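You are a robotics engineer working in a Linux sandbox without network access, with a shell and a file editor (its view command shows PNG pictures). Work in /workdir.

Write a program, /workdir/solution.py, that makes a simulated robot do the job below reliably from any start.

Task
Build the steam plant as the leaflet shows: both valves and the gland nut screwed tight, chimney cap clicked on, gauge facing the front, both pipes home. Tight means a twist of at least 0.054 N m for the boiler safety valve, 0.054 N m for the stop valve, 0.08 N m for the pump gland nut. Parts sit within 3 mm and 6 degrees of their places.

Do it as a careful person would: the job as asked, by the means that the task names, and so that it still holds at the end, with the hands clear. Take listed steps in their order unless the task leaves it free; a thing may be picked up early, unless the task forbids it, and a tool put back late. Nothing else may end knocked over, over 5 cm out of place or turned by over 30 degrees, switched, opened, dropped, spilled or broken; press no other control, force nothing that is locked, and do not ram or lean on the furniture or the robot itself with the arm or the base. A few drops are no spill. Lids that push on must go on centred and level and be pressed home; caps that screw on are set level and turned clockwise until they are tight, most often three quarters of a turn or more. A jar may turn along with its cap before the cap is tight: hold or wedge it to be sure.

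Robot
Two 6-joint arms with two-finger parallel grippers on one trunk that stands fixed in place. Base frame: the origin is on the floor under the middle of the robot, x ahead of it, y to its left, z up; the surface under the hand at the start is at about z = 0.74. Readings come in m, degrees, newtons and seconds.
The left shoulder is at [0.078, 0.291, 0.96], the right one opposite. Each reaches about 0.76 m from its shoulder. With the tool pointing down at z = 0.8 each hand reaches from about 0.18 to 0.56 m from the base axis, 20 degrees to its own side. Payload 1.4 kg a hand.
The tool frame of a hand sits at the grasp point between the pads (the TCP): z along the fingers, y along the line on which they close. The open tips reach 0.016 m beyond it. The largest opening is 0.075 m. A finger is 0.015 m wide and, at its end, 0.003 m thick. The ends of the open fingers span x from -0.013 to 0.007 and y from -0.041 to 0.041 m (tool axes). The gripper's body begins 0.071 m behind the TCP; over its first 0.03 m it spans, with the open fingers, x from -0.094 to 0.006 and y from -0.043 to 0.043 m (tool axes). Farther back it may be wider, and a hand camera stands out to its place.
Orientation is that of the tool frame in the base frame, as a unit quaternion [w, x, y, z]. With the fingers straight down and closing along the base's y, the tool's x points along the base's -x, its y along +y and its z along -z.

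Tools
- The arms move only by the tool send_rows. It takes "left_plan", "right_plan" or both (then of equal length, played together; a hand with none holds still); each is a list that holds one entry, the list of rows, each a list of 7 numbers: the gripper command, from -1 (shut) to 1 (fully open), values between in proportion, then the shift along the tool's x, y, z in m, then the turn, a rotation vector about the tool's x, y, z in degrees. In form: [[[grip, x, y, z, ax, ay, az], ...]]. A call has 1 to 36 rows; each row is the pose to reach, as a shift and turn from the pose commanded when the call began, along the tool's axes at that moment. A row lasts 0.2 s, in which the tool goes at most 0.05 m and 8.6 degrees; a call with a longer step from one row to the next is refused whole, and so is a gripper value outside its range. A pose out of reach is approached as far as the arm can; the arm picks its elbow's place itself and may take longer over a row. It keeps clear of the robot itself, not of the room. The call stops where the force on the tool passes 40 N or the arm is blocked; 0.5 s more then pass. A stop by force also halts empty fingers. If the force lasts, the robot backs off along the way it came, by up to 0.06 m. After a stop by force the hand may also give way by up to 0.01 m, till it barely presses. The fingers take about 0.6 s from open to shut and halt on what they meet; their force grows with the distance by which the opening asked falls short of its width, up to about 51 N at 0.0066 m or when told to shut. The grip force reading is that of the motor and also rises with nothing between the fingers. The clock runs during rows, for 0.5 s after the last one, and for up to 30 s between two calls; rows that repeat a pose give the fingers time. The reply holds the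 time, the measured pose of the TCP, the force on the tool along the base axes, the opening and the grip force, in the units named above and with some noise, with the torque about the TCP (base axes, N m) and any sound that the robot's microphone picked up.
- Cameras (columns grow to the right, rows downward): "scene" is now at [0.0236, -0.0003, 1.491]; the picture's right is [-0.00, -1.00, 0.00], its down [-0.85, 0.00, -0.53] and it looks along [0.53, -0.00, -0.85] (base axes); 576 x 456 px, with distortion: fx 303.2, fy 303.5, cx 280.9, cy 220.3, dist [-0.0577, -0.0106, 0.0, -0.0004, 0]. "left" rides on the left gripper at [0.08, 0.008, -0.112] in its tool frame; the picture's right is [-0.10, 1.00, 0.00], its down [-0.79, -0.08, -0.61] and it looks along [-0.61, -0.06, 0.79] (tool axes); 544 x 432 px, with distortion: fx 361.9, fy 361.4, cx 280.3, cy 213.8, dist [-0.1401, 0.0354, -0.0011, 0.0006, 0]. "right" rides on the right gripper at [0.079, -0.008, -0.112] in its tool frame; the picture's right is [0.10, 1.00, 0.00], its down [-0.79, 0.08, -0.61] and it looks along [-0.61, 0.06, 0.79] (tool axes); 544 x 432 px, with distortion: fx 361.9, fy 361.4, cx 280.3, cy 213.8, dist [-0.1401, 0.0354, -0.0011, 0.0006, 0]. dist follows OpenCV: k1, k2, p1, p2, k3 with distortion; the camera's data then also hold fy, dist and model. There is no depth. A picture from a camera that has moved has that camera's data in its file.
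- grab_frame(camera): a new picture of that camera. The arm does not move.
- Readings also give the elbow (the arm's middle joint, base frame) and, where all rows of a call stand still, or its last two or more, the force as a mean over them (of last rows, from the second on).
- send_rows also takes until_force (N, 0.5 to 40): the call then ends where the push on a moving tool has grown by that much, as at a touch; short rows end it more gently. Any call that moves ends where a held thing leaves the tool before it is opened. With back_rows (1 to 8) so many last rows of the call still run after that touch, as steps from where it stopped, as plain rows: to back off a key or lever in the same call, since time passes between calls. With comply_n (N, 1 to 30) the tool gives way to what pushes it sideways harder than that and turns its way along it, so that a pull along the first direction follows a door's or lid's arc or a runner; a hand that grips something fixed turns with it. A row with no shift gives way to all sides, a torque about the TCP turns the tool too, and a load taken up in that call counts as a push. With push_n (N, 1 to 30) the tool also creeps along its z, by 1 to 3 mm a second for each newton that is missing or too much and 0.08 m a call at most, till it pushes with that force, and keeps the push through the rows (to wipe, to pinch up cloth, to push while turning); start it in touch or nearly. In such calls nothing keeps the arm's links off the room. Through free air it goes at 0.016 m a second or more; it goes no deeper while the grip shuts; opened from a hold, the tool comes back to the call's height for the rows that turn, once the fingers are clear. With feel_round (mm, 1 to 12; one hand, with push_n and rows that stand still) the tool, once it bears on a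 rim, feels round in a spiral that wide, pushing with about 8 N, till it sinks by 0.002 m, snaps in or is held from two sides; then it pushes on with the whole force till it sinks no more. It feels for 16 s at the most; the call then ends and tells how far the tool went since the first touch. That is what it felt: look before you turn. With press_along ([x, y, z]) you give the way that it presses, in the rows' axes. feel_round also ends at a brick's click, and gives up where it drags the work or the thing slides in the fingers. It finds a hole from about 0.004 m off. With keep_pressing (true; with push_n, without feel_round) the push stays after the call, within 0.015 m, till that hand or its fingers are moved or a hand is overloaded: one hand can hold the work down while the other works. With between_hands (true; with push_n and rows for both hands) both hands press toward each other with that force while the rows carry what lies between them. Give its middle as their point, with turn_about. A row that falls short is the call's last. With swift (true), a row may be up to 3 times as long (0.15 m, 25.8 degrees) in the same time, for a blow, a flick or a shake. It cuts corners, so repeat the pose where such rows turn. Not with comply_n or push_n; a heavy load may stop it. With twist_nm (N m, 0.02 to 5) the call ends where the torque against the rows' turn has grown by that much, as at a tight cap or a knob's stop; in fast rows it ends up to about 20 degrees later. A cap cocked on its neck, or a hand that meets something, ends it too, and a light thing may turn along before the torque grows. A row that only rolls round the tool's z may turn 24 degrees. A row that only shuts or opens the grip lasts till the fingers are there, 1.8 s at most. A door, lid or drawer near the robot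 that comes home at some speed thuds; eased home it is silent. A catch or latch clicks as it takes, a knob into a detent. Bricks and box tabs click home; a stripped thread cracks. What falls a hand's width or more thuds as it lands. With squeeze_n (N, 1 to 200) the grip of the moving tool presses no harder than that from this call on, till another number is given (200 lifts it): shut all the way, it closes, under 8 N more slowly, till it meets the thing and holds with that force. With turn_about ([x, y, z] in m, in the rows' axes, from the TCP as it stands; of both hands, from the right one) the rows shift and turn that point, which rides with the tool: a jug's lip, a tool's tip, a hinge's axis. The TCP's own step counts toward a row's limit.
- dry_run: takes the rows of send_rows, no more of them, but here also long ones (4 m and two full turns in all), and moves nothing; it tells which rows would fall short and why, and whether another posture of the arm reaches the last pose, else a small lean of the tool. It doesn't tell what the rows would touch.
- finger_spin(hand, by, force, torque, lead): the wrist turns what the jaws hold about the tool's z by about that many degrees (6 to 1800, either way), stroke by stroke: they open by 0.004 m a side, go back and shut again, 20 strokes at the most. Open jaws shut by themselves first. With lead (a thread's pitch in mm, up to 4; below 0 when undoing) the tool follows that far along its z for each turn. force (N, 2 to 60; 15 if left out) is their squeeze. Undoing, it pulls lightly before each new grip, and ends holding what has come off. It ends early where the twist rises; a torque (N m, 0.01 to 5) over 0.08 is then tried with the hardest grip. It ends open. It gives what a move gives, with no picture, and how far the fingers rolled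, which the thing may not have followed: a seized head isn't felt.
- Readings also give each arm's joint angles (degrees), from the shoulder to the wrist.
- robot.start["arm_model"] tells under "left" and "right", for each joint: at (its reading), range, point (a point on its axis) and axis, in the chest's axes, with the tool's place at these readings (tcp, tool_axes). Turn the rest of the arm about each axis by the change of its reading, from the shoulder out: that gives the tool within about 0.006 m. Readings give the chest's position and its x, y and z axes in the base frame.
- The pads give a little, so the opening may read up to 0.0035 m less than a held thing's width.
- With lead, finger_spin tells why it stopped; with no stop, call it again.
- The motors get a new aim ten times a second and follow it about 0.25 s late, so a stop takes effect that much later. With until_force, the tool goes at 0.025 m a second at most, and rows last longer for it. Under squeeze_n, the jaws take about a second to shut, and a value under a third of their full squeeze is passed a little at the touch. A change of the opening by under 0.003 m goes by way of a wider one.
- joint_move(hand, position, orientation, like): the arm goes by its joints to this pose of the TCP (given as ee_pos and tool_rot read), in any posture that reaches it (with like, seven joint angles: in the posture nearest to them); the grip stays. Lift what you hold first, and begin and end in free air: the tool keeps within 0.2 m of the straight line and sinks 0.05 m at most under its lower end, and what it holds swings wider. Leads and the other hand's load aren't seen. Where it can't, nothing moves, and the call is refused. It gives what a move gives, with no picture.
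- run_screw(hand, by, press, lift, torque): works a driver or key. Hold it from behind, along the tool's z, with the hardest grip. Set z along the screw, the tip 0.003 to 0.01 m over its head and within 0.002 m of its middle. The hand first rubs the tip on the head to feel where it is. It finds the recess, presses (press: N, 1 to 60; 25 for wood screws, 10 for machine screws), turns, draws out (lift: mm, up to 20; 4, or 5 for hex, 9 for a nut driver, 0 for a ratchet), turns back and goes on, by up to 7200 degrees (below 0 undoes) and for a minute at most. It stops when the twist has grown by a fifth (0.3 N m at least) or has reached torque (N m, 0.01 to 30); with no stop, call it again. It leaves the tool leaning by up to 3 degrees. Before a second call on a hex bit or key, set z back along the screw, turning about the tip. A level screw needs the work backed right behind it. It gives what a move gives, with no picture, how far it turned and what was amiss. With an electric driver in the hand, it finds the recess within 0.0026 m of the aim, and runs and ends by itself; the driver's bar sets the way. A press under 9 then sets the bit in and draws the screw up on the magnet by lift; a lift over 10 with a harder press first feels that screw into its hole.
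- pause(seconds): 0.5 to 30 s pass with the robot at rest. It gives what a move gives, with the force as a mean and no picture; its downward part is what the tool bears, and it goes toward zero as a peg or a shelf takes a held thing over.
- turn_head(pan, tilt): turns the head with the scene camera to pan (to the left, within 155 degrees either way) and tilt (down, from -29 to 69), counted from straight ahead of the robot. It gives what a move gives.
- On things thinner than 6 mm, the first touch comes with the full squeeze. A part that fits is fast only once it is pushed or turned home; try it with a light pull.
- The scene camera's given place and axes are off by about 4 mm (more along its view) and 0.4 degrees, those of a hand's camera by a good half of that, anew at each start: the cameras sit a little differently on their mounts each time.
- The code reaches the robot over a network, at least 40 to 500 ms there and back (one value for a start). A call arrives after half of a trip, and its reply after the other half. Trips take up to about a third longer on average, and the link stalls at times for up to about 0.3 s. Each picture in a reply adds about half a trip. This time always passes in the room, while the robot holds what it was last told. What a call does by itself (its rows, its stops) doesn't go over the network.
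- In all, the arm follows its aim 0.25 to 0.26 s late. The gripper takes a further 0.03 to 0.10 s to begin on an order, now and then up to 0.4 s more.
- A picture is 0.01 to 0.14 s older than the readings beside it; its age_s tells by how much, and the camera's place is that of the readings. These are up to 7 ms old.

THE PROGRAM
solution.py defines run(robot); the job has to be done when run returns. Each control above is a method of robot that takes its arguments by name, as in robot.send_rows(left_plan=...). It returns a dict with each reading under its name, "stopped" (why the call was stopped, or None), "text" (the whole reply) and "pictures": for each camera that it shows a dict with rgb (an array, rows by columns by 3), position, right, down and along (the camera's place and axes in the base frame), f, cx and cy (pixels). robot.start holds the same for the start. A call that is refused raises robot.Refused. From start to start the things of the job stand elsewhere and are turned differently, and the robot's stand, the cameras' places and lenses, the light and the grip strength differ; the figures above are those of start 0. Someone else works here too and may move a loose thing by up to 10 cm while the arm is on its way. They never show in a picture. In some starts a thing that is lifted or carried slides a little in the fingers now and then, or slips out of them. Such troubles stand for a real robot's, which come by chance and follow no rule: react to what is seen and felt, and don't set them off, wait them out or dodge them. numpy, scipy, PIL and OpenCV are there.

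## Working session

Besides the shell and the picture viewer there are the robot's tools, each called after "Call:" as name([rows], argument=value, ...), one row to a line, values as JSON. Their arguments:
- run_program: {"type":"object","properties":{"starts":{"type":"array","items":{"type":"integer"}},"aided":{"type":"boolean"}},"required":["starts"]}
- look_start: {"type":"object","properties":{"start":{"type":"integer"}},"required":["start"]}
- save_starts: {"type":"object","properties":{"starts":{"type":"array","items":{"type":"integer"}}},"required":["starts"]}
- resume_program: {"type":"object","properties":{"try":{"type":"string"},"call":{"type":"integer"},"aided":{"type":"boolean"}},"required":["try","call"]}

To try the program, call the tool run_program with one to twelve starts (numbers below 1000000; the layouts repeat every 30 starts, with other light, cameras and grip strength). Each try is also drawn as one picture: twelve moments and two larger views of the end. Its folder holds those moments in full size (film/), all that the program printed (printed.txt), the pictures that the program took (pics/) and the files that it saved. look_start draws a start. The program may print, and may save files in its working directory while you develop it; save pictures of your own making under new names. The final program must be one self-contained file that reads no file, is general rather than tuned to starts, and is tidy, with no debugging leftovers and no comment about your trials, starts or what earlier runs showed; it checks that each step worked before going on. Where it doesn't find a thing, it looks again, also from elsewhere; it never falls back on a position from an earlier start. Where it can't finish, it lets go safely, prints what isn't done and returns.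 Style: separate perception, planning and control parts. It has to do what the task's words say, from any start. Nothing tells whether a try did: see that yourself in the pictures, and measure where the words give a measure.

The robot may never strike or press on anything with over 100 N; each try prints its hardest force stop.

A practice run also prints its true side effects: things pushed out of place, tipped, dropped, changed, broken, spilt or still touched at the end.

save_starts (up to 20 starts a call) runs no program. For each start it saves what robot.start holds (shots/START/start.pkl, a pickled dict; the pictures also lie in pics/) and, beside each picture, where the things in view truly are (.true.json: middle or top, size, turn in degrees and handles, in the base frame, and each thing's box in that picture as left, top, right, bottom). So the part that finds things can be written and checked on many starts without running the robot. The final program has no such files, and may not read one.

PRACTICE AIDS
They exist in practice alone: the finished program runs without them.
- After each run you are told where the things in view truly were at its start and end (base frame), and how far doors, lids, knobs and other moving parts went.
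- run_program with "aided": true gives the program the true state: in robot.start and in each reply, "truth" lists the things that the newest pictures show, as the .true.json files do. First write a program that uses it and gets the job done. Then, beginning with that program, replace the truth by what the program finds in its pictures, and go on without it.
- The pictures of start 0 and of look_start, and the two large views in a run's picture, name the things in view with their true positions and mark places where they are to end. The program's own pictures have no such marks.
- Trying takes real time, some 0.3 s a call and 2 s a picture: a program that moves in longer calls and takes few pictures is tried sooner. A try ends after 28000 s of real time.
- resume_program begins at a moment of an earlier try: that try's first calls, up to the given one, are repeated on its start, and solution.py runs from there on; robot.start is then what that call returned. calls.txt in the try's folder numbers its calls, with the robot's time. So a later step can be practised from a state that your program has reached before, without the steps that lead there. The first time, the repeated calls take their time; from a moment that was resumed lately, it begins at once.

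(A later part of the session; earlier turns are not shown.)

```bash
cd /workdir; cat src/26_scene.py src/32_space.py
```

```text
# =============================================================================
# Perception: the scene
# =============================================================================

TABLE_HEIGHT = 0.74
BOARD_TOP = TABLE_HEIGHT + 9 * MM
BOARD, BEDPLATE, LEAFLET = board_shape(), bedplate_shape(), leaflet_shape()
HOLDER, CUP = holder_shape(), cup_shape()
BEDPLATE_ON_BOARD = shift(0.3 * MM, 35.5 * MM, 9 * MM)
LEAFLET_BY_BOARD = shift(y=0.23)
HOLDERS_ON_BOARD = {"gauge": [(-64.6, -99.6)], "wide pipe": [(-8.7, -99.8), (39.4, -99.8)],
                    "narrow pipe": [(93.4, -99.8), (127.5, -99.8)], "safety valve": [(-200, -30.5)],
                    "ram": [(190.5, 115.3)]}


def find_bedplate(view):
    """The pose of the red patch that is most like the bedplate in size."""
    red, green, blue = np.moveaxis(np.float32(view.image), 2, 0)
    mask = np.uint8((red > 1.9 * green) & (red > 1.6 * blue) & (red > 30))
    mask = cv2.morphologyEx(mask, cv2.MORPH_OPEN, np.ones((3, 3)))
    size, level = (BEDPLATE.high - BEDPLATE.low)[:2], BOARD_TOP + 7 * MM
    best, least = None, 0.08
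    for contour in cv2.findContours(mask, cv2.RETR_EXTERNAL, cv2.CHAIN_APPROX_NONE)[0]:
        corners = np.float32(view.on_level(contour[:, 0], level)[:, :2])
        centre, sides, angle = cv2.minAreaRect(corners)
        miss = abs(np.sort(sides)[::-1] - size).sum()
        if miss < least:
            yaw = (angle * DEG + (np.pi / 2 if sides[0] < sides[1] else 0)) % np.pi - np.pi
            best, least = pose(rotation(UP * yaw), (*centre, BOARD_TOP)), miss
    return best


class Scene:
    """The board with what is fixed to it, the leaflet, and the parts as last seen."""

    def __init__(self, bedplate_pose):
        self.board = Body("board", BOARD, bedplate_pose @ inverse(BEDPLATE_ON_BOARD))
        self.bedplate = Body("bedplate", BEDPLATE, BEDPLATE_ON_BOARD, self.board)
        self.leaflet = Body("leaflet", LEAFLET, LEAFLET_BY_BOARD, self.board)
        self.holders = [Body("holder", CUP if name == "ram" else HOLDER,
                             shift(x * MM, y * MM, 9 * MM), self.board)
                        for name, places in HOLDERS_ON_BOARD.items() for x, y in places]
        self.table = None
        self.parts, self.seated, self.fastened = {}, [], set()

    @classmethod
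    def from_overview(cls, view):
        place = find_bedplate(view)
        if place is None:
            return None
        scene = cls(place)
        scene.board.loosen(information([0.02, 0.02, 1e-5], [1e-5, 1e-5, 5 * DEG]))
        pairs = [(view, scene.board), (view, scene.bedplate)]
        outlines, _ = fit(pairs, [view, scene.board])
        if outlines[pairs[1]].support() < 0.4:
            return None
        scene.find_leaflet(view)
        scene.find_table(view)
        return scene

    def find_leaflet(self, view):
        """Slides the leaflet's outline over the picture, at a few headings, and fits the best."""
        trials = []
        for yaw in np.arange(-12, 13, 3) * DEG:
            self.leaflet.local = LEAFLET_BY_BOARD @ turn(UP, yaw)
            outline = Outline(view, self.leaflet)
            score = outline.slide(50, 2)
            foot = self.leaflet.world[:3, 3]
            step = view.on_level(view.project(foot) + best_shift(score), TABLE_HEIGHT)[0] - foot
            trials.append((score.max(), inverse(self.board.world) @ shift(*step) @ self.leaflet.world))
        self.leaflet.local = max(trials, key=lambda trial: trial[0])[1]
        self.leaflet.loosen(information([0.02, 0.02, 1e-5], [1e-5, 1e-5, 3 * DEG]))
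        fit([(view, self.leaflet)], [self.leaflet], spreads=(3, 2, 1))
        view.forget()

    def find_table(self, view):
        """The outline of the wooden top around the board."""
        wood = likelihood(tones(view.image) - self.mat_tone(view), *TONES[TABLE]) > 30
        wood = cv2.morphologyEx(np.uint8(wood), cv2.MORPH_OPEN, np.ones((5, 5)))
        places = [carry(self.board.world, BOARD.hull * 1.2)]
        for contour in cv2.findContours(wood, cv2.RETR_EXTERNAL, cv2.CHAIN_APPROX_SIMPLE)[0]:
            rim = view.on_level(contour[:, 0], TABLE_HEIGHT)
            if self.inset(rim, self.board).max() > -0.05:
                places.append(rim)
        self.table = ConvexHull(np.vstack(places)[:, :2]).equations

    def off_table(self, places):
        """How far beyond the table's rim the places lie."""
        return (places[..., :2] @ self.table[:, :2].T + self.table[:, 2]).max(-1)

    def table_pixels(self, view):
        """The mask of pixels that have the table behind them."""
        pixels = np.stack(np.meshgrid(*(np.arange(4, size, 8) for size in view.size)), -1)
        mask = self.off_table(view.on_level(pixels.reshape(-1, 2), TABLE_HEIGHT)) < 0
        return cv2.resize(np.uint8(mask.reshape(pixels.shape[:2])), tuple(view.size))

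    def mat_tone(self, view):
        """The board's colour in a picture, by which the other colours are judged."""
        spots = carry(self.board.world, BOARD.skin[BOARD.skin_normal[:, 2] > 0.9])
        spots = spots[view.sees(spots, [self.bedplate])]
        if len(spots) < 15:
            return tones(USUAL_MAT)
        return tones(np.median(view.sample(view.project(spots)[None])[0], 0))

    def ground(self, places, ramp=1e-4):
        """The height of the table, the board or the bedplate under places."""
        height = np.full(places.shape[:-1], TABLE_HEIGHT)
        for body, thickness in (self.board, 9 * MM), (self.bedplate, 8 * MM):
            height += thickness * np.clip(0.5 + self.inset(places, body) / ramp, 0, 1)
        return height

    def in_holder(self, name):
        """The pose of a part that stands in the holder made for it."""
        middle = np.mean(HOLDERS_ON_BOARD[name], 0) * MM
        return self.board.world @ shift(*middle, 12 * MM)

    def base_of(self, kind):
        return self.bedplate if kind.base == "bedplate" else self.parts[kind.base]

    def seat_of(self, kind):
        return self.base_of(kind).world @ kind.seat_pose

    def seat_like(self, kind, place):
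        """Of the poses that put a part on its seat, the one nearest to a place."""
        seat = self.seat_of(kind)
        if kind.symmetry == ROUND:
            return spun_like(seat, place)
        return max((seat @ twin for twin in kind.twins), key=lambda twin: twin[:3, 0] @ place[:3, 0])

    def near_seat(self, body):
        kind = KINDS[body.name]
        if kind.base in KINDS and not self.is_seated(KINDS[kind.base]):
            return False
        offset = (body.world - self.seat_of(kind))[:3, 3]
        return np.hypot(*offset[:2]) < 10 * MM and offset[2] > -5 * MM

    def is_captive(self, body):
        """Whether a part may have caught on its thread or catch, and must not be lifted."""
        kind = KINDS[body.name]
        return (kind.is_fastener and body.parent is None and self.near_seat(body) and body.world[2, 2] > 0.99
                and (body.world - self.seat_of(kind))[2, 3] < (kind.entry - 1.5) * MM)

    def is_fast(self, kind):
        return not kind.is_fastener or kind.name in self.fastened

    def is_seated(self, kind):
        return self.parts.get(kind.name) in self.seated

    def attach(self, kind):
        """Notes that a part is on its seat."""
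        body = self.parts[kind.name]
        body.parent, body.local = self.base_of(kind), kind.seat_pose
        self.seated.append(body)

    def detach(self, body):
        """Notes that a part stands where it is by itself."""
        body.local, body.parent = body.world, None
        if body in self.seated:
            self.seated.remove(body)

    def foreseen(self, kind):
        """The scene as it will be when a part's turn comes."""
        scene = copy.copy(self)
        scene.parts, scene.seated = {name: copy.copy(body) for name, body in self.parts.items()}, []
        for earlier in itertools.takewhile(lambda other: other is not kind, KINDS.values()):
            scene.parts[earlier.name] = Body(earlier.name, earlier.shape, np.eye(4))
            scene.attach(earlier)
        return scene

    def holder_under(self, point):
        return next((holder for holder in self.holders
                     if np.linalg.norm((point - holder.middle)[:2]) < 7 * MM), None)

    def lift_for(self, body):
        """How far a part must rise to come free of where it rests."""
        if self.near_seat(body):
            return 15 * MM + KINDS[body.name].rim
        points = carry(body.world, body.shape.hull)
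        holder = self.holder_under(points[points[:, 2].argmin()])
        return 15 * MM + (holder.shape.high[2] if holder else 0)

    def set_down(self, shape, place):
        """A pose raised or lowered till the part rests on the ground or in a holder."""
        points = carry(place, shape.skin if place[2, 2] < 0.999 else shape.hull)
        lowest = points[points[:, 2].argmin()]
        if self.holder_under(lowest):
            return shift(z=BOARD_TOP + 3 * MM - lowest[2]) @ place
        return shift(z=(self.ground(points) - points[:, 2]).max()) @ place

    def imbalance(self, shape, place):
        """How far a part's centre lies beside what it rests on, or would if it leant a little."""
        points = carry(place, shape.skin)
        heights, places = points[:, 2] - self.ground(points), np.float32(points[:, :2] / MM)
        lowest = heights.argmin()
        if self.holder_under(points[lowest]):
            return 0.0
        resting = (heights - heights[lowest]) / MM < 1.5 + 0.08 * np.linalg.norm(places - places[lowest], axis=1)
        return max(-cv2.pointPolygonTest(cv2.convexHull(places[resting]), places.mean(0).tolist(), True), 0) * MM

    @staticmethod
    def inset(places, body):
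        """How far inside a plate's rim the places lie."""
        local = (places[..., :2] - body.world[:2, 3]) @ body.world[:2, :2]
        return (body.shape.high[:2] - abs(local)).min(-1)

    @property
    def fixtures(self):
        return [self.board, self.bedplate] + self.holders

    def bodies(self, without=()):
        return [body for body in self.fixtures + list(self.parts.values()) if body not in without]

    def landmarks(self, view):
        return [(view, body) for body in self.fixtures + self.seated if view.may_show(body)]

    def register(self, view):
        """Finds the camera's true pose from the landmarks. Returns whether they bear it out."""
        pairs, others = self.landmarks(view), self.bodies()
        before = np.linalg.inv(view.info)
        doubt = view.focal[0] * np.sqrt(np.diag(before)[[3, 4]].max() + np.diag(before)[:2].max() / 0.1)
        if doubt > 3:
            self.aim_roughly(view, pairs, int(min(4 * doubt, MAP_MARGIN)))
        spreads = (6, 4, 2, 1, 0.7) if doubt > 3 else (2.5, 1, 0.7)
        outlines, (after,) = fit(pairs, [view], others, spreads)
        counts = np.array([len(outline) for outline in outlines.values()])
        correction = twist_between(view.prior, view.local)
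        good = (counts.sum() > 60 and correction @ view.info @ correction < 45
                and np.average([o.support() for o in outlines.values()], weights=counts) > 0.4)
        if good:
            view.learn(before, correction, after)
            view.loosen(np.linalg.inv(after))
        else:
            view.local = view.prior.copy()
        return good

    def aim_roughly(self, view, pairs, reach):
        """Turns the camera by the shift of the picture that best lays the edges onto it."""
        outlines = [Outline(*pair, self.bodies(), spacing=3) for pair in pairs]
        scores = [outline.slide(reach, 3) for outline in outlines if len(outline)]
        if scores:
            right, down = best_shift(sum(scores)) / view.focal
            view.local = view.local @ pose(rotation([down, -right, 0]))
        view.forget()

# =============================================================================
# Planning: free space and paths
# =============================================================================

CELL = 1.5 * MM
MAP_LOW, MAP_SIZE = np.array([0.15, -0.75]), np.array([620, 1040])
MARGINS = np.array([0, 1, 2, 4, 8, 14]) * CELL
TRANSIT_MARGIN, CRUISE, LOADED_CRUISE = MARGINS[-1], 0.1, 0.05
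FINGERS = {side: finger_shape(side) for side in (1, -1)}
SLIDERS = {side: slider_shape(side) for side in (1, -1)}
PALM, CAMERA = palm_shape(), camera_shape()
LINK_RADII = np.array([70, 70, 70, 55, 58, 58, 58, 65]) * MM
GRIPPER_BALLS = np.array([(-44, 0, -166, 68), (-44, 0, -125, 45), (-70, 30, -78, 36), (-70, -30, -78, 36),
                          (-15, 30, -78, 42), (-15, -30, -78, 42), (-25, 0, -35, 45), (0, 0, -5, 38),
                          (40, 0, -118, 15), (87, 0, -121, 22)]) * MM
FOREARM_BALLS = slice(4, 9)
ARM_GAP, STAND_GAP = 42 * MM, 9 * MM


def thinned(points, step):
    return points[np.unique(np.floor(points / step), axis=0, return_index=True)[1]]


def padded(shape):
    return thinned(shape.skin + 4 * MM * shape.skin_normal, 14 * MM)


FINGER_CLOUD = np.vstack([FINGERS[1].hull, thinned(FINGERS[1].edges[FINGERS[1].edges[:, 2] > -0.01, :3], 2.5 * MM),
                          thinned(FINGERS[1].skin[FINGERS[1].skin[:, 2] > -0.02], 6 * MM),
                          thinned(FINGERS[1].skin[FINGERS[1].skin[:, 2] <= -0.02], 10 * MM)])
PALM_CLOUD, CAMERA_CLOUD, SLIDER_CLOUD = padded(PALM), padded(CAMERA), padded(SLIDERS[1])


def gripper_cloud(model, opening):
    """Points on the gripper and its camera, in the tool frame."""
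    half = np.vstack([FINGER_CLOUD, SLIDER_CLOUD[SLIDER_CLOUD[:, 1] > 0]]) + Y_AXIS * opening / 2
    return np.vstack([half, half * [1, -1, 1], PALM_CLOUD, carry(model.mount, CAMERA_CLOUD)])


def gripper_balls(tools):
    return GRIPPER_BALLS[:, :3] @ np.swapaxes(tools[..., :3, :3], -1, -2) + tools[..., None, :3, 3]


def arm_balls(model, angles):
    """Centres and radii of balls that enclose an arm."""
    tool, places, _ = model.chain(angles)
    links = [places[..., i, :] * (1 - share) + places[..., i + 1, :] * share
             for i in (1, 2) for share in (0.25, 0.5, 0.75, 1)]
    return np.concatenate([np.stack(links, -2), gripper_balls(tool)], -2), np.r_[LINK_RADII, GRIPPER_BALLS[:, 3]]


def stand_gap(model, tools):
    """The least distance between a gripper and the robot's stand: its plate and the arm's column."""
    x, y, z = np.moveaxis(gripper_balls(tools) - model.base[:3, 3], -1, 0)
    plate = np.hypot((x - 0.1).clip(0), (z + 0.098).clip(0))
    column = np.sqrt(x ** 2 + y ** 2 + (z + 0.035).clip(0) ** 2) - 0.085
    return (np.minimum(plate, column) - GRIPPER_BALLS[:, 3]).min(-1)


def arm_gap(model, angles, other_model, other_angles):
    """The least distance between two arms."""
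    (ours, our_radii), (theirs, their_radii) = arm_balls(model, angles), arm_balls(other_model, other_angles)
    apart = np.linalg.norm(ours[..., None, :] - theirs, axis=-1)
    return (apart - our_radii[:, None] - their_radii).min((-1, -2))


class Space:
    """Height maps of the things on the table, grown by each of the margins."""

    def __init__(self, scene, without=(), also=()):
        self.things = [scene.leaflet, *scene.holders, *also]
        self.things += [body for body in scene.parts.values() if body not in without]
        pins = BEDPLATE.skin[BEDPLATE.skin[:, 2] > 8 * MM]
        points = np.vstack([carry(body.world, body.shape.skin) for body in self.things]
                           + [carry(scene.bedplate.world, pins)])
        self.tall = cKDTree(thinned(points[points[:, 2] > BOARD_TOP + 40 * MM], 6 * MM))
        heights = np.zeros(MAP_SIZE, np.float32)
        np.maximum.at(heights.reshape(-1), self.cells(points), points[:, 2])
        self.maps = []
        for step in np.round(np.diff(MARGINS) / CELL).astype(int):
            disc = cv2.getStructuringElement(cv2.MORPH_ELLIPSE, (2 * step + 1,) * 2)
            heights = cv2.dilate(heights, disc) + np.float32(step * CELL)
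            self.maps.append(heights.reshape(-1))
        grid = np.stack(np.meshgrid(*map(np.arange, MAP_SIZE // 2), indexing="ij"), -1) * 2 * CELL
        floor = cv2.dilate(np.float32(scene.ground(grid + MAP_LOW + CELL)), np.ones((3, 3)))
        self.floor = np.kron(floor, np.ones((2, 2), np.float32)).reshape(-1)

    @staticmethod
    def cells(points):
        row, column = (np.int32((points[..., i] - MAP_LOW[i]) / CELL).clip(0, MAP_SIZE[i] - 1) for i in (0, 1))
        return row * MAP_SIZE[1] + column

    def measure(self, poses, cloud):
        """For each pose of a point cloud, the margin it keeps from things and its height over the floor."""
        margins, heights = [np.zeros(0)], [np.zeros(0)]
        for first in range(0, len(poses), 300):
            batch = np.float32(poses[first:first + 300])
            points = np.float32(cloud) @ np.swapaxes(batch[:, :3, :3], 1, 2) + batch[:, None, :3, 3]
            cells, z = self.cells(points).reshape(-1), points[..., 2].reshape(-1)
            level, near = np.full(len(batch), len(self.maps)), np.arange(len(z))
            for i in reversed(range(len(self.maps))):
                near = near[z[near] < self.maps[i][cells[near]]]
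                level[near // len(cloud)] = i
            margins.append(MARGINS[level])
            heights.append((z - self.floor[cells]).reshape(len(batch), -1).min(1))
        return np.concatenate(margins), np.concatenate(heights)

    def room(self, poses, cloud):
        return np.minimum(*self.measure(poses, cloud))

    def forearm_gap(self, model, angles):
        """The least distance between an arm's forearm or wrist and the tall things."""
        centres, radii = arm_balls(model, angles)
        apart = self.tall.query(centres[..., FOREARM_BALLS, :], distance_upper_bound=0.12)[0]
        return (apart - radii[FOREARM_BALLS]).min(-1)


def fine_path(corners, step=1.5 * DEG):
    return np.vstack([corners[0]] + [np.linspace(a, b, int(abs(b - a).max() / step) + 2)[1:]
                                     for a, b in zip(corners, corners[1:])])


def plan_path(space, model, start, goal, cloud, other_model, other_angles, cruise, berth, detours):
    """Joint angles that lead from start to goal clear of things and of the other arm, or None.

    The margins grow with the distance from either end, up to the share berth of the usual ones."""
    ends = np.array([start, goal])
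    end_tools = model.tool(ends)
    end_room, end_height = (value - MM for value in space.measure(end_tools, cloud))
    end_height = np.minimum(end_height, 0.7 * berth * end_height)
    least_gap = min(ARM_GAP, arm_gap(model, ends, other_model, other_angles).min() - 5 * MM)
    least_stand_gap = min(STAND_GAP, stand_gap(model, end_tools).min() - 3 * MM)
    least_forearm_gap = min(10 * MM, space.forearm_gap(model, ends).min() - 3 * MM)

    def clear(corners):
        path = fine_path(corners)
        tools = model.tool(path)
        apart = tools[:, None, :3, 3] - end_tools[:, :3, 3]
        away = np.linalg.norm(apart, axis=2) + 0.1 * abs(path[:, None] - ends).max(2) - 0.02
        aside = np.linalg.norm(apart[..., :2], axis=2) - 0.04
        room, height = space.measure(tools, cloud)
        return ((room >= berth * (end_room + 0.2 * away.clip(0)).min(1).clip(max=TRANSIT_MARGIN - MM)).all()
                and (height > (end_height + 0.6 * berth * aside.clip(0)).min(1).clip(max=berth * cruise)).all()
                and stand_gap(model, tools).min() > least_stand_gap
                and space.forearm_gap(model, path).min() > least_forearm_gap
                and arm_gap(model, path, other_model, other_angles).min() > least_gap)

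    def raised(angles, tool):
        """The arm lifted straight up, or by its shoulder, and drawn in by its elbow."""
        options = [model.solve(shift(z=up) @ tool) for up in (0.03, 0.07, 0.12)]
        options += [angles + np.array([0, -up - pull, pull, -0.3 * pull, 0, 0]) * DEG
                    for up, pull in ((5, 0), (10, 0), (18, 0), (28, 0), (8, 15), (15, 25), (25, 30))]
        return [via for via in options if model.leeway(via) > DEG and clear([angles, via])] + [angles]

    def allowed(via):
        x, _, z = model.tool(via)[:3, 3]
        return model.leeway(via) > DEG and x > 0.2 and z < 1.15

    def effort(corners):
        """Short ways are best, and low ones, where a load would not fall far."""
        top = model.tool(fine_path(corners, 10 * DEG))[:, 2, 3].max()
        return abs(np.diff(corners, axis=0)[:, :4]).max(1).sum() + 8 * top

    trees = [[[end, via] for via in raised(end, tool)] for end, tool in zip(ends, end_tools)]
    return connect(trees, clear, allowed, effort, detours)


def connect(trees, clear, allowed, effort, detours):
    """Joins two trees of branches by a clear line, growing them at random till there is one."""
    for out, back in sorted(itertools.product(*trees), key=lambda pair: effort(pair[0] + pair[1][::-1])):
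        if clear([out[-1], back[-1]]):
            return fine_path(out + back[::-1])
    rng = np.random.default_rng(0)
    for side in (0, 1) * detours:
        branch = trees[side][rng.integers(len(trees[side]))]
        via = branch[-1] + rng.normal([0, -8, 3, 0, 0, 0], 15) * DEG
        if allowed(via) and clear([branch[-1], via]):
            trees[side].append(branch + [via])
            nearest = min(trees[1 - side], key=lambda other: abs(other[-1] - via)[:4].sum())
            if clear([via, nearest[-1]]):
                return fine_path((branch + [via] + nearest[::-1])[::-1 if side else 1])
    return None
```

```bash
cd /workdir; cat src/28_search.py src/36_sight.py; cat dev/harness.py; cat dev/stub.txt; cat dev/pb.sh dev/lq.sh
```

```text
# =============================================================================
# Perception: finding the parts
# =============================================================================

VOXEL, LAYER, LAYERS = 4 * MM, 5 * MM, 18
LEAST_QUALITY, SURE_QUALITY = 0.55, 0.75


def shown_share(view, body, others):
    points = carry(body.world, body.shape.skin[::len(body.shape.skin) // 16])
    return view.sees(points, others).mean() if view.may_show(body) else 0.0


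def best_views(views, body, others, count):
    """Views that show the body large and from different sides."""
    sights = np.array([view.world[:3, 3] - body.middle for view in views])
    worth = np.array([shown_share(view, body, others) * view.focal[0] for view in views])
    worth, chosen = worth / np.linalg.norm(sights, axis=1), []
    while len(chosen) < count and worth.max() > 0:
        chosen.append(views[worth.argmax()])
        worth *= np.minimum(angle_between(sights, sights[worth.argmax()]) / (40 * DEG), 1) ** 0.5
        worth[views.index(chosen[-1])] = 0
    return chosen


def neighbours(body, bodies, reach=0.12):
    return [other for other in bodies if other.name != body.name
            and np.linalg.norm(other.middle - body.middle) < reach + other.shape.radius < 0.3]


def edge_support(outlines):
    outlines = list(outlines)
    return sum(o.support() * len(o) for o in outlines) / (sum(map(len, outlines)) + 10)


def loosen_on_floor(scene, body, lean, distance=6 * MM, angle=15 * DEG):
    """Rests a body on the ground and frees it to slide, turn and roll; over a step it may also lean."""
    level = np.ptp(scene.ground(carry(body.world, body.shape.hull))) < MM
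    upright = level and body.local[2, 2] > np.cos(8 * DEG) and not scene.holder_under(body.local[:3, 3])
    if upright:
        body.local = pose(align(body.local[:3, 2], UP) @ body.local[:3, :3], body.local[:3, 3])
    body.local = scene.set_down(body.shape, body.local)
    axis, lean = body.local[:3, 2], 0.7 * DEG if upright else 2 * DEG if level else lean
    info = information([distance, distance, MM if level else 2 * MM], 1.0)
    info[3:, 3:] = np.linalg.inv(angle ** 2 * (np.outer(UP, UP) + np.outer(axis, axis)) + lean ** 2 * np.eye(3))
    body.loosen_about(body.middle, info)


def end_for_end(shape, place):
    """Poses of a lying part with its ends swapped."""
    swapped = turn(UP, np.pi, carry(place, shape.skin.mean(0))) @ place
    return [swapped @ shift(z=step * MM) for step in (0, 4, -4)]


class Judge:
    """Fits resting parts to registered views and rates the outcome by edges and colours."""

    def __init__(self, scene, views):
        self.scene, self.views = scene, views
        self.evidence = {view: colour_evidence(view, scene) for view in views}

    def colour_match(self, body, views, others):
        """The mean evidence over what the views show of a body."""
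        shape, world = body.shape, body.world
        sample = slice(None, None, len(shape.skin) // 200 + 1)
        normals = shape.skin_normal[sample] @ world[:3, :3].T
        points = carry(world, shape.skin[sample]) + 0.4 * MM * normals
        total, weights = 0.0, 1e-9
        for view in views:
            sight = view.world[:3, 3] - points
            weight = dot(normals, unit(sight)) / np.linalg.norm(sight, axis=1)
            index = np.flatnonzero(weight > 0)
            index = index[view.sees(points[index], others + [body])]
            u, v = np.int32(view.project(points[index]).T + 0.5)
            total += self.evidence[view][v, u, shape.material[sample][index]] @ weight[index]
            weights += weight[index].sum()
        return total / weights / ODDS_SCALE

    def rate(self, body, outlines, others):
        gap = abs(self.scene.set_down(body.shape, body.local) - body.local)[2, 3]
        colours = self.colour_match(body, [outline.view for outline in outlines], others)
        body.quality = (edge_support(outlines) + 0.15 * colours - 0.02 * max(gap / MM - 2, 0)
                        - 0.02 * np.clip(self.scene.imbalance(body.shape, body.local) / MM - 3, 0, 10)
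                        + 0.04 * np.clip(body.local[2, 2] * 2, -1, 1))

    def try_pose(self, kind, place, views, others, stages, lean=15 * DEG):
        """Fits a part from a first pose; the body's quality tells how good it looks."""
        body = Body(kind.name, kind.shape, place)
        for spreads in stages:
            loosen_on_floor(self.scene, body, lean)
            outlines, _ = fit([(view, body) for view in views], [body], others, spreads, rounds=3)
        self.rate(body, outlines.values(), others)
        return body

    def follow(self, body):
        """The part at or near the pose that it was last seen in, rated by the first view."""
        kind, others = KINDS[body.name], neighbours(body, self.scene.bodies())

        def better(best, places, by):
            trials = [self.try_pose(kind, place, self.views, others, [(5, 2.5), (1.5, 1, 0.7)], 3 * DEG)
                      for place in places]
            return by_quality([best] + [trial for trial in trials if not best or trial.quality > best.quality + by])[0]

        best = better(None, [body.local], 0)
        if best.quality < 0.8:
            steps = 9 * MM * np.exp(2j * np.pi * np.arange(6) / 6)
            best = better(best, [shift(step.real, step.imag) @ body.local for step in steps]
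                          + [turn(UP, yaw * DEG, body.middle) @ body.local for yaw in (20, -20, 40, -40)], 0.06)
        if abs(best.local[2, 2]) < 0.8:
            best = better(best, end_for_end(kind.shape, best.local) + end_for_end(kind.shape, body.local), 0.02)
        if kind.symmetry != ROUND and (best.quality < 0.8 or abs(best.local[2, 2]) < 0.8):
            best = better(best, [best.local @ turn(UP, spin * DEG) for spin in (13, -13, 26, -26)], 0.02)
        self.rate(best, [Outline(self.views[0], best, others)], others)
        return best

    def variants(self, kind, place):
        """Poses that are easily mistaken for this one: spun, end for end, or leaning off the board."""
        middle = carry(place, kind.shape.middle)
        spins = np.arange(0, 360 / kind.symmetry, 30) * DEG if kind.symmetry else [0]
        ends = [place] if place[2, 2] > 0.8 else [
            place, turn(UP if place[2, 2] > -0.8 else X_AXIS, np.pi, middle) @ place]
        places = [end @ turn(UP, spin) for end in ends for spin in spins]
        inset = [self.scene.inset(middle + step * MM, self.scene.board) for step in np.eye(3)]
        if abs(inset[2]) < kind.shape.radius and ends[-1][2, 2] > 0.8:
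            axis = ends[-1][:3, 2]
            level = turn(unit(cross(axis, UP)), angle_between(axis, UP), middle) @ ends[-1]
            steepest = np.arctan2(18 * MM, np.ptp(kind.shape.hull[:, 1]))
            hinge = cross(unit(np.subtract(inset, inset[2])), UP)
            places += [turn(hinge, share * steepest, middle) @ level for share in (0, 0.5, 0.9)]
        return places

    def best_of(self, kind, places):
        """The best-looking body from first poses at one site, or None if the site is hidden."""
        probe = Body(kind.name, kind.shape, places[0])
        others = neighbours(probe, self.scene.bodies())
        views = best_views(self.views, probe, others, 4)
        if not views or max(shown_share(view, probe, others) for view in views) < 0.4:
            return None
        rough = lambda starts: by_quality(
            self.try_pose(kind, place, views[:2], others, [(5, 2.5)]) for place in starts)
        firsts = rough(places)
        seconds = by_quality(rough(self.variants(kind, firsts[0].local)) + firsts[1:])
        fine = lambda starts: by_quality(
            self.try_pose(kind, place, views, others, [(3, 1.5), (1, 0.7)]) for place in starts)
        best = fine(body.local for body in seconds[:3])[0]
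        if abs(best.local[2, 2]) < 0.8 and best.quality > LEAST_QUALITY:
            best = by_quality([best] + fine(end_for_end(kind.shape, best.local)))[0]
        return best


def by_quality(bodies):
    return sorted((body for body in bodies if body), key=lambda body: -body.quality)


class Finder(Judge):
    """Searches a patch of the table for parts."""

    def __init__(self, scene, views, low, high):
        super().__init__(scene, views)
        self.grid = np.stack(np.meshgrid(*map(np.arange, low, high, [VOXEL] * 2), indexing="ij"), -1)
        self.floor = scene.ground(self.grid, ramp=30 * MM)
        self.volume = self.gather_volume()
        behind = carry(inverse(scene.leaflet.world), np.dstack([self.grid, self.floor]))
        self.taken = (behind[..., 1] > -5 * MM) & (abs(behind[..., 0]) < LEAFLET.high[0])
        self.taken |= scene.off_table(self.grid) > 10 * MM

    def gather_volume(self):
        """The views' mean evidence, by material, layer above the floor and place."""
        known = self.scene.holders + list(self.scene.parts.values())
        masks = {view: open_pixels(view, known) * self.scene.table_pixels(view) for view in self.views}
        volume = np.zeros((len(PART_MATERIALS), LAYERS) + self.floor.shape, np.float32)
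        for layer in range(LAYERS):
            points = np.dstack([self.grid, self.floor + (layer + 0.5) * LAYER]).reshape(-1, 3)
            total, weights = np.full((len(points), len(volume)), -0.5, np.float32), np.full(len(points), 0.5)
            for view in self.views:
                local = carry(inverse(view.world), points)
                index = np.flatnonzero(abs(local[:, :2]).max(1) < local[:, 2])
                pixels = view.pixels(local[index])
                inside = view.contains(pixels)
                index, (u, v) = index[inside], np.int32(pixels[inside].T + 0.5)
                weight = masks[view][v, u] * np.minimum(0.3 / local[index, 2], 1)
                total[index] += self.evidence[view][v, u] * np.float32(weight[:, None] / ODDS_SCALE)
                weights[index] += weight
            volume[:, layer] = (total.T / weights).reshape((-1,) + self.floor.shape)
        return volume

    def exclude(self, body):
        """Keeps other parts out of the room that a body takes up."""
        points = carry(body.world, body.shape.skin)
        mask = np.zeros(self.floor.shape, np.uint8)
        cells = np.int32((points[:, :2] - self.grid[0, 0]) / VOXEL + 0.5)
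        cv2.fillConvexPoly(mask, cv2.convexHull(cells[:, ::-1].copy()), 1)
        self.volume[:, :, mask > 0] = np.minimum(self.volume[:, :, mask > 0], -1)

    def colour_scores(self, shape, place):
        """The evidence for a part in this attitude at every place of the grid; all its materials count."""
        shown = np.flatnonzero(shape.skin_normal @ place[2, :3] > -0.5)
        sample = np.random.default_rng(0).choice(shown, 90)
        points, materials = carry(place, shape.skin[sample]), shape.material[sample]
        weights = np.bincount(materials)[materials] ** -0.7
        layers = np.int32(points[:, 2] / LAYER).clip(0, LAYERS - 1)
        cells, pad = np.int32(np.round(points[:, :2] / VOXEL)), 20
        rows, columns = self.floor.shape
        score = np.zeros((rows + 2 * pad, columns + 2 * pad), np.float32)
        for material, layer, (i, j), weight in zip(materials, layers, pad - cells, weights / weights.sum()):
            score[i:i + rows, j:j + columns] += (self.volume[material, layer] + 2) * np.float32(weight)
        return score[pad:-pad, pad:-pad] - 2

    def sites(self, kind):
        """Likely poses of a part, grouped by place, the best first."""
        attitudes = [place for rest in resting_poses(kind) for place in turned_poses(kind, rest, 20 * DEG)]
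        found = []
        for place in attitudes:
            score = self.colour_scores(kind.shape, place) - 9 * self.taken + 0.15 * place[2, 2]
            for _ in range(8):
                i, j = np.unravel_index(score.argmax(), score.shape)
                found.append((score[i, j], shift(*self.grid[i, j], self.floor[i, j]) @ place))
                score[max(i - 6, 0):i + 7, max(j - 6, 0):j + 7] = -9
        sites = []
        for score, place in sorted(found, key=lambda entry: -entry[0]):
            middle = carry(place, kind.shape.middle)
            site = next((site for site in sites if np.linalg.norm(site[0] - middle) < 25 * MM), None)
            if site is None and score > -1.2:
                sites.append((middle, [place]))
            elif site is not None and len(site[1]) < 8:
                site[1].append(place)
        return [places for _, places in sites[:16]]

    def find(self, kind):
        """The best-looking pose of a part, or None if nothing looks like it."""
        sites = self.sites(kind)
        if kind.name in HOLDERS_ON_BOARD:
            sites.insert(1, [self.scene.in_holder(kind.name)])
        found = []
        for count, places in enumerate(sites, 1):
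            found = by_quality(found + [self.best_of(kind, places)])
            if found and found[0].quality > max(1.05 - 0.07 * count, SURE_QUALITY):
                break
        return found[0] if found and found[0].quality > LEAST_QUALITY else None

# =============================================================================
# Planning: where to look from
# =============================================================================

LINK = Shape(20 * MM, 20 * MM).rod(WHITE, 42, -40, 300).done()
SIGHT = unit([0, -0.14, 1])
GAZES = np.array([tool_rotation(*np.array(angles) * DEG) for angles in itertools.product(
    range(-60, 61, 15), range(-20, 71, 10), range(-90, 91, 30))])
DISTANCES = (0.19, 0.22, 0.26, 0.31, 0.38, 0.46)


def gripper_bodies(tool, opening):
    bodies = [Body("palm", PALM, np.eye(4), tool)]
    for side in (1, -1):
        place = shift(y=side * opening / 2)
        bodies += [Body("finger", FINGERS[side], place, tool),
                   Body("slider", SLIDERS[side], place, tool)]
    return bodies


def arm_bodies(model, angles, opening):
    """The gripper, its camera and the long links."""
    tool, places, _ = model.chain(angles)
    links = [Body("link", LINK, pose(basis(b - a), a)) for a, b in zip(places[1:3], places[2:4])]
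    return gripper_bodies(Frame(tool), opening) + links + [Body("camera", CAMERA, tool @ model.mount)]


def viewpoints(model, target):
    """Motor angles and camera poses from which a hand's camera looks at a point."""
    rots = rotation(UP * heading(target - model.base[:3, 3])) @ GAZES
    tools = np.tile(np.eye(4), (len(DISTANCES), len(rots), 1, 1))
    tools[..., :3, :3] = rots
    tools[..., :3, 3] = [target - rots @ carry(model.mount, SIGHT * distance) for distance in DISTANCES]
    tools = tools.reshape(-1, 4, 4)
    return model.solve(tools), tools


def plan_view(space, hand, marks, hiding, other_model, other_path, eyes, slope, along):
    """Motor angles for a hand to see the marks from, or None.

    It looks across the other eyes' sight, and in part along a direction if one is given."""
    model, target = hand.model, marks.mean(0)
    angles, tools = viewpoints(model, target)
    sights = (tools @ model.mount)[:, :3, 3] - target
    cost = (0.5 * posture_cost(model, angles, tools) + 12 * np.linalg.norm(sights, axis=1)
            + ((np.arcsin(unit(sights)[:, 2]) - slope) / (25 * DEG)) ** 2
            + 0.3 * abs(angles - hand.angles).max(1))
    for eye in eyes:
        cost += 0.6 / (np.sin(angle_between(sights, eye - target)) ** 2 + 0.02)
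    if along is not None:
        cost += 2 * (1 - abs(unit(sights) @ along) / 0.55).clip(0)
    order = np.argsort(cost)[:np.isfinite(cost).sum()]
    for other_angles in other_path:
        order = order[arm_gap(model, angles[order], other_model, other_angles) > ARM_GAP + 10 * MM]
    order = order[space.forearm_gap(model, angles[order]) > 15 * MM][:900]
    order = order[space.room(tools[order], gripper_cloud(model, WIDEST)) > 11 * MM]
    best, least = None, np.inf
    for i in order[:60]:
        if cost[i] < least:
            camera = Camera(hand.optics, tools[i] @ model.mount)
            seen = camera.sees(marks, hiding + gripper_bodies(Frame(tools[i]), WIDEST)).mean()
            if seen > 0.2 and cost[i] + 6 * (1 - seen) < least:
                best, least = angles[i], cost[i] + 6 * (1 - seen)
    return best
"""dev harness: logging, checkpoints, annotated crops"""
import re,os,sys,time,pickle,glob,traceback
os.environ['OPENBLAS_NUM_THREADS']='1'
from viz import *
import S
TN={v.replace('_',' ').replace('nut','gland nut'):k for k,v in NAMES.items()}
class Dev:
    def __init__(s,robot,n=0):
        s._r=robot; s.start=robot.start; s.Refused=robot.Refused; s.n=n; s.truth={}; s.f=open('log.txt','w'); s.T=None; s.ims=[]; s.t0=time.time(); s.sim=0; s.wait=0; s.pics=0
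        os.makedirs('m',exist_ok=True); s._up(robot.start); G['dev']=s
    def _up(s,r):
        for t in r.get('truth',[]): s.truth[t['name']]=t
    def log(s,*a): print(re.sub(' +',' ',' '.join(map(str,(f'[{s.n}]',*a,G.pop('looks',''))))).replace('[ ','[').replace(' ]',']'),file=s.f,flush=True)
    def __getattr__(s,name):
        if name.startswith('_'): raise AttributeError(name)
        def f(**k):
            t=time.time(); r=getattr(s._r,name)(**k); s.wait+=time.time()-t; s._up(r); s.n+=1; s.sim=r.get('t',s.sim); s.pics+=name=='grab_frame'
            if name!='grab_frame':
                extra=[l for l in r['text'].split('\n') if not l.startswith(('stops so far','t:','left_','right_','chest','head pan','left joints','right joints'))]
                if extra: s.log('TEXT',extra)
            return r
        return f
    def stats(s): return f'calls {s.n} pics {s.pics} sim {s.sim:.0f}s real {time.time()-s.t0:.0f}s waiting {s.wait:.0f}s cpu {time.process_time():.0f}s'
    def checkpoint(s,B,**k):
        r,v=B.rig.robot,B.watcher.sights; B.rig.robot=None; B.watcher.sights={}; pickle.dump((B,k),open(f'm/ck{s.n}.pkl','wb')); B.rig.robot=r; B.watcher.sights=v
    def flush(s,tag):
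        if s.ims: cv2.imwrite(f'm/{tag}.jpg',sheet(s.ims,min(6,len(s.ims)))); s.ims=[]
G={}
def resume(robot,folder,n):
    B,k=pickle.load(open(f'/workdir/runs/{folder}/m/ck{n}.pkl','rb')); B.rig.robot=Dev(robot,n); G.update(k); G['scene']=B.scene; return B
def log(*a): G['dev'].log(*a)
def crop_view(v,body,extra=(),label='',size=260):
    sc=G['scene']; outs=[Outline(v,b,sc.bodies(),spacing=3) for b in (body,*extra)]
    G['dev'].ims.append(draw(v,outs,body.middle,body.shape.radius*1.2+.012,size,label=f"{G['dev'].n} {label}"))
def wrap_method(cls,name,after=None,before=None):
    old=getattr(cls,name)
    def f(self,*a,**k):
        if before: before(self,*a,**k)
        try: r=old(self,*a,**k)
        except Trouble as e:
            log('TROUBLE in',name,e); raise
        if after: after(self,r,*a,**k)
        return r
    setattr(cls,name,f)
_read=Hand.read
def read(h,reply):
    h.force=np.array(reply.get(h.side+'_mean force',reply[h.side+'_contact_force'])); h.torque=np.array(reply[h.side+'_torque']); _read(h,reply)
Hand.read=read
def state(h):
    T=G.get('T'); o=f'{h.side[0]} gap {h.opening*1e3:.1f} F{h.force.round(0)} '
    if T is not None and T.hand is h:
        if h.load:
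            g=T.target; w=h.load.world
            o+=f' off{((w-g)[:3,3]*1e3).round(1)} rot{(rotation_vector(w[:3,:3]@g[:3,:3].T)/DEG).round(1)}'
        else: o+=f' tcp-part{((h.pose-T.respin(T.body.world,h.pose@inverse(T.leg.pick))@T.leg.pick)[:3,3]*1e3).round(1)}'
    return o
wrap_method(Hand,'send',lambda h,r,aims,*a,**k: log(len(aims),state(h)))
wrap_method(Hand,'reset_aim',before=lambda h: log('NOTE reset',sys._getframe(2).f_code.co_name,((h.aim-h.lead-h.angles)/DEG).round(0)))
def _t(T,r,*a,**k):
    G['T']=T; G['scene']=T.scene; z=(T.station.place@T.leg.put)[:3,2]; y=(T.body.world@T.leg.pick)[:3,2]
    log('=== LEG',T.kind.name,T.hand.side,'final' if T.station.final else T.station.place[:3,3],f'pick {np.arccos(-y[2])/DEG:.0f}@{heading(y)/DEG:.0f} put {np.arccos(-z[2])/DEG:.0f}@{heading(z)/DEG:.0f} width {T.leg.width*1e3:.0f}')
wrap_method(Transfer,'__init__',_t)
_look=Watcher.look
def look(self,hand):
    G['scene']=self.scene; p=hand.pose.copy(); v=_look(self,hand); G.setdefault('views',[]).append(v); del G['views'][:-4]
    G['looks']=G.get('looks','')+(f" {hand.side[0]}{((hand.pose-p)[:3,3]*1e3).round(1)}" if abs(hand.pose-p).max()>0 else ' UNREGISTERED'); return v
Watcher.look=look
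_sight=Watcher.sight
def sight(self,hand,body,*a,**k):
    p=body.middle
    try: return _sight(self,hand,body,*a,**k)
    finally: log('sight',body.name,f'q {body.quality:.2f} moved',((body.middle-p)*1e3).round(1)); crop_view(G['views'][-1],body,label=f'sight {body.quality:.2f}')
Watcher.sight=sight
_measure=Watcher.measure
def measure(self,hand,observer,base=None,*a,**k):
    b=hand.load; p=b.local.copy(); pb=base.world.copy() if base else None; vs=_measure(self,hand,observer,base,*a,**k); d=b.local@inverse(p)
    log('measure',b.name,f'q {b.quality:.2f} in hand',(d[:3,3]*1e3).round(1),(rotation_vector(d[:3,:3])/DEG).round(1),'base',(twist_between(pb,base.world)*np.repeat([1e3,1/DEG],3)).round(1) if base else '',[round(Outline(v,base,self.scene.bodies()).support(),2) for v in vs] if base else '',state(hand),truth(b.name))
    for v in vs: crop_view(v,b,[base] if base else [],f'{b.quality:.2f}')
    return vs
Watcher.measure=measure
_fih=Watcher.find_in_hand
def find_in_hand(self,body,views,slack):
    p=body.local.copy(); _fih(self,body,views,slack); q=edge_support(Outline(v,body,self.scene.bodies()) for v in views)
    if (q<.6 or abs(p-body.local)[:3,3].max()>.004) and G.setdefault('nd',0)<12:
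        G['nd']+=1; keep=[v.learn for v in views]
        for v in views: v.learn=None; v.forget()
        pickle.dump((self.scene,body,views,slack,p),open(f"m/hand{G['dev'].n}.pkl",'wb'))
        for v,l in zip(views,keep): v.learn=l
Watcher.find_in_hand=find_in_hand
def truth(name):
    t=G['dev'].truth.get(TN[name]); return t and f"TRUE {t['centre']} yaw {t['yaw']} tilt {t.get('tilt')} z {t['foot_top_z']}"
START=int(os.getcwd().split('start')[-1]) if '_start' in os.getcwd() else None
_seated=Watcher.shows_seated
def shows_seated(self,kind,views):
    r=_seated(self,kind,views); b=self.scene.parts[kind.name]; base=self.scene.base_of(kind)
    log('CONFIRM',kind.name,r,f'q {b.quality:.2f} base q',[round(Outline(v,base,self.scene.bodies()).support(),2) for v in views],(twist_between(self.scene.seat_like(kind,b.world),b.world)*np.repeat([1e3,1/DEG],3)).round(1),truth(kind.name))
    for v in views: crop_view(v,b,[],f'confirm {b.quality:.2f}')
    return r
Watcher.shows_seated=shows_seated
_run=Transfer.run
def t_run(T):
    if G.get('B'): G['dev'].checkpoint(G['B'],T=T)
    try: _run(T)
    except Trouble as e: log('TROUBLE',e,truth(T.kind.name)); raise
    finally: G['dev'].flush(f"{G['dev'].n}_{T.kind.name.replace(' ','_')}"); log('END',G['dev'].stats())
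Transfer.run=t_run
def _stroke(T,r,length,gap,force):
    h=T.hand; log(f'stroke {length/DEG:.0f} gap {gap*1e3:.2f} torque',h.torque,'lag',((h.aim-h.lead-h.angles)/DEG).round(2))
wrap_method(Transfer,'stroke',_stroke)
_send=Hand.send
def send(h,aims,*a,**k):
    q,aim=h.angles,h.aim
    try: return _send(h,aims,*a,**k)
    finally: G.setdefault('raw',[]).append((G['dev'].n,h.side,sys._getframe(1).f_code.co_name,bool(h.load),q,aim,h.lead.copy(),h.aim,h.angles,h.force,h.torque))
Hand.send=send
wrap_method(Watcher,'find_again',lambda W,r,k: log('FOUND',k.name,W.scene.parts[k.name].middle*1e3,f'q {W.scene.parts[k.name].quality:.2f}',truth(k.name)))
def guarded(f):
    def run(robot):
        try: f(robot)
        except Exception: log(traceback.format_exc()); print(traceback.format_exc()[-600:])
        G['dev'].flush('last'); print(G['dev'].stats())
    return run

S.print=lambda *a: log('NOTE',*a)
def full(robot):
    D=Dev(robot); B=None
    try:
        B=Builder(Rig(D)); G['scene']=B.scene; G['B']=B
        with tolerated(): B.build()
        missing=B.finish()
    except Exception: log(traceback.format_exc()); print(traceback.format_exc()[-400:]); missing='CRASH'
    D.flush('last'); D.checkpoint(B); pickle.dump(G.get('raw'),open('raw.pkl','wb')); log('NOTE failed',missing,D.stats()); print('failed',missing,D.stats())
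def _stock(W,r):
    if W.surveys==1: pickle.dump((W.scene,[h.model for h in W.rig.hands]),open(f'/tmp/scene{START%30}.pkl','wb'))
    log('NOTE found',{n:round(b.quality,2) for n,b in W.scene.parts.items() if b.quality<.75 and not b.parent},'missing',[n for n in KINDS if n not in W.scene.parts])
wrap_method(Watcher,'take_stock',_stock)
import sys; sys.path.insert(0,'/workdir/dev')
from harness import *
run=full
#!/bin/bash
# pb.sh RUN...: problems only
for r in "$@"; do for d in /workdir/runs/$r; do echo "## $(basename $d): $(grep "NOTE\|TEXT\|Error" $d/log.txt | grep -v "heard: snap'\]\|found {} missing \[\]\|NOTE missing \[\]" | sed -e 's/ [lr]\[[^]]*\]//g' -e 's/NOTE //; s/trouble: //; s/the //g; s/ calls.*//; s/; commanded pose.*//; s/stopped in row/row/; s/ *$//' | cut -c1-110 | awk '{k=$0; sub(/^\[[0-9]*\] /,"",k); if(k==p){n++}else{if(n>1)printf " x%d",n; printf "; %s",$0; n=1}; p=k}END{if(n>1)printf " x%d",n}' | cut -c1-${W:-900})"; done; done
#!/bin/bash
# lq.sh RUN from to [width]: terse log
bash /workdir/dev/lg.sh $1 $2 $3 400 | sed -e 's/ \([lr]\) gap \([0-9.]*\) F/ \1\2 F/; s/base \[[^]]*\]//; s/ z \[[^]]*\]//; s/\.\([] ]\)/\1/g; s/ the / /g; s/  */ /g' | grep -v "END calls\|NOTE trouble" | cut -c1-${4:-170}
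```

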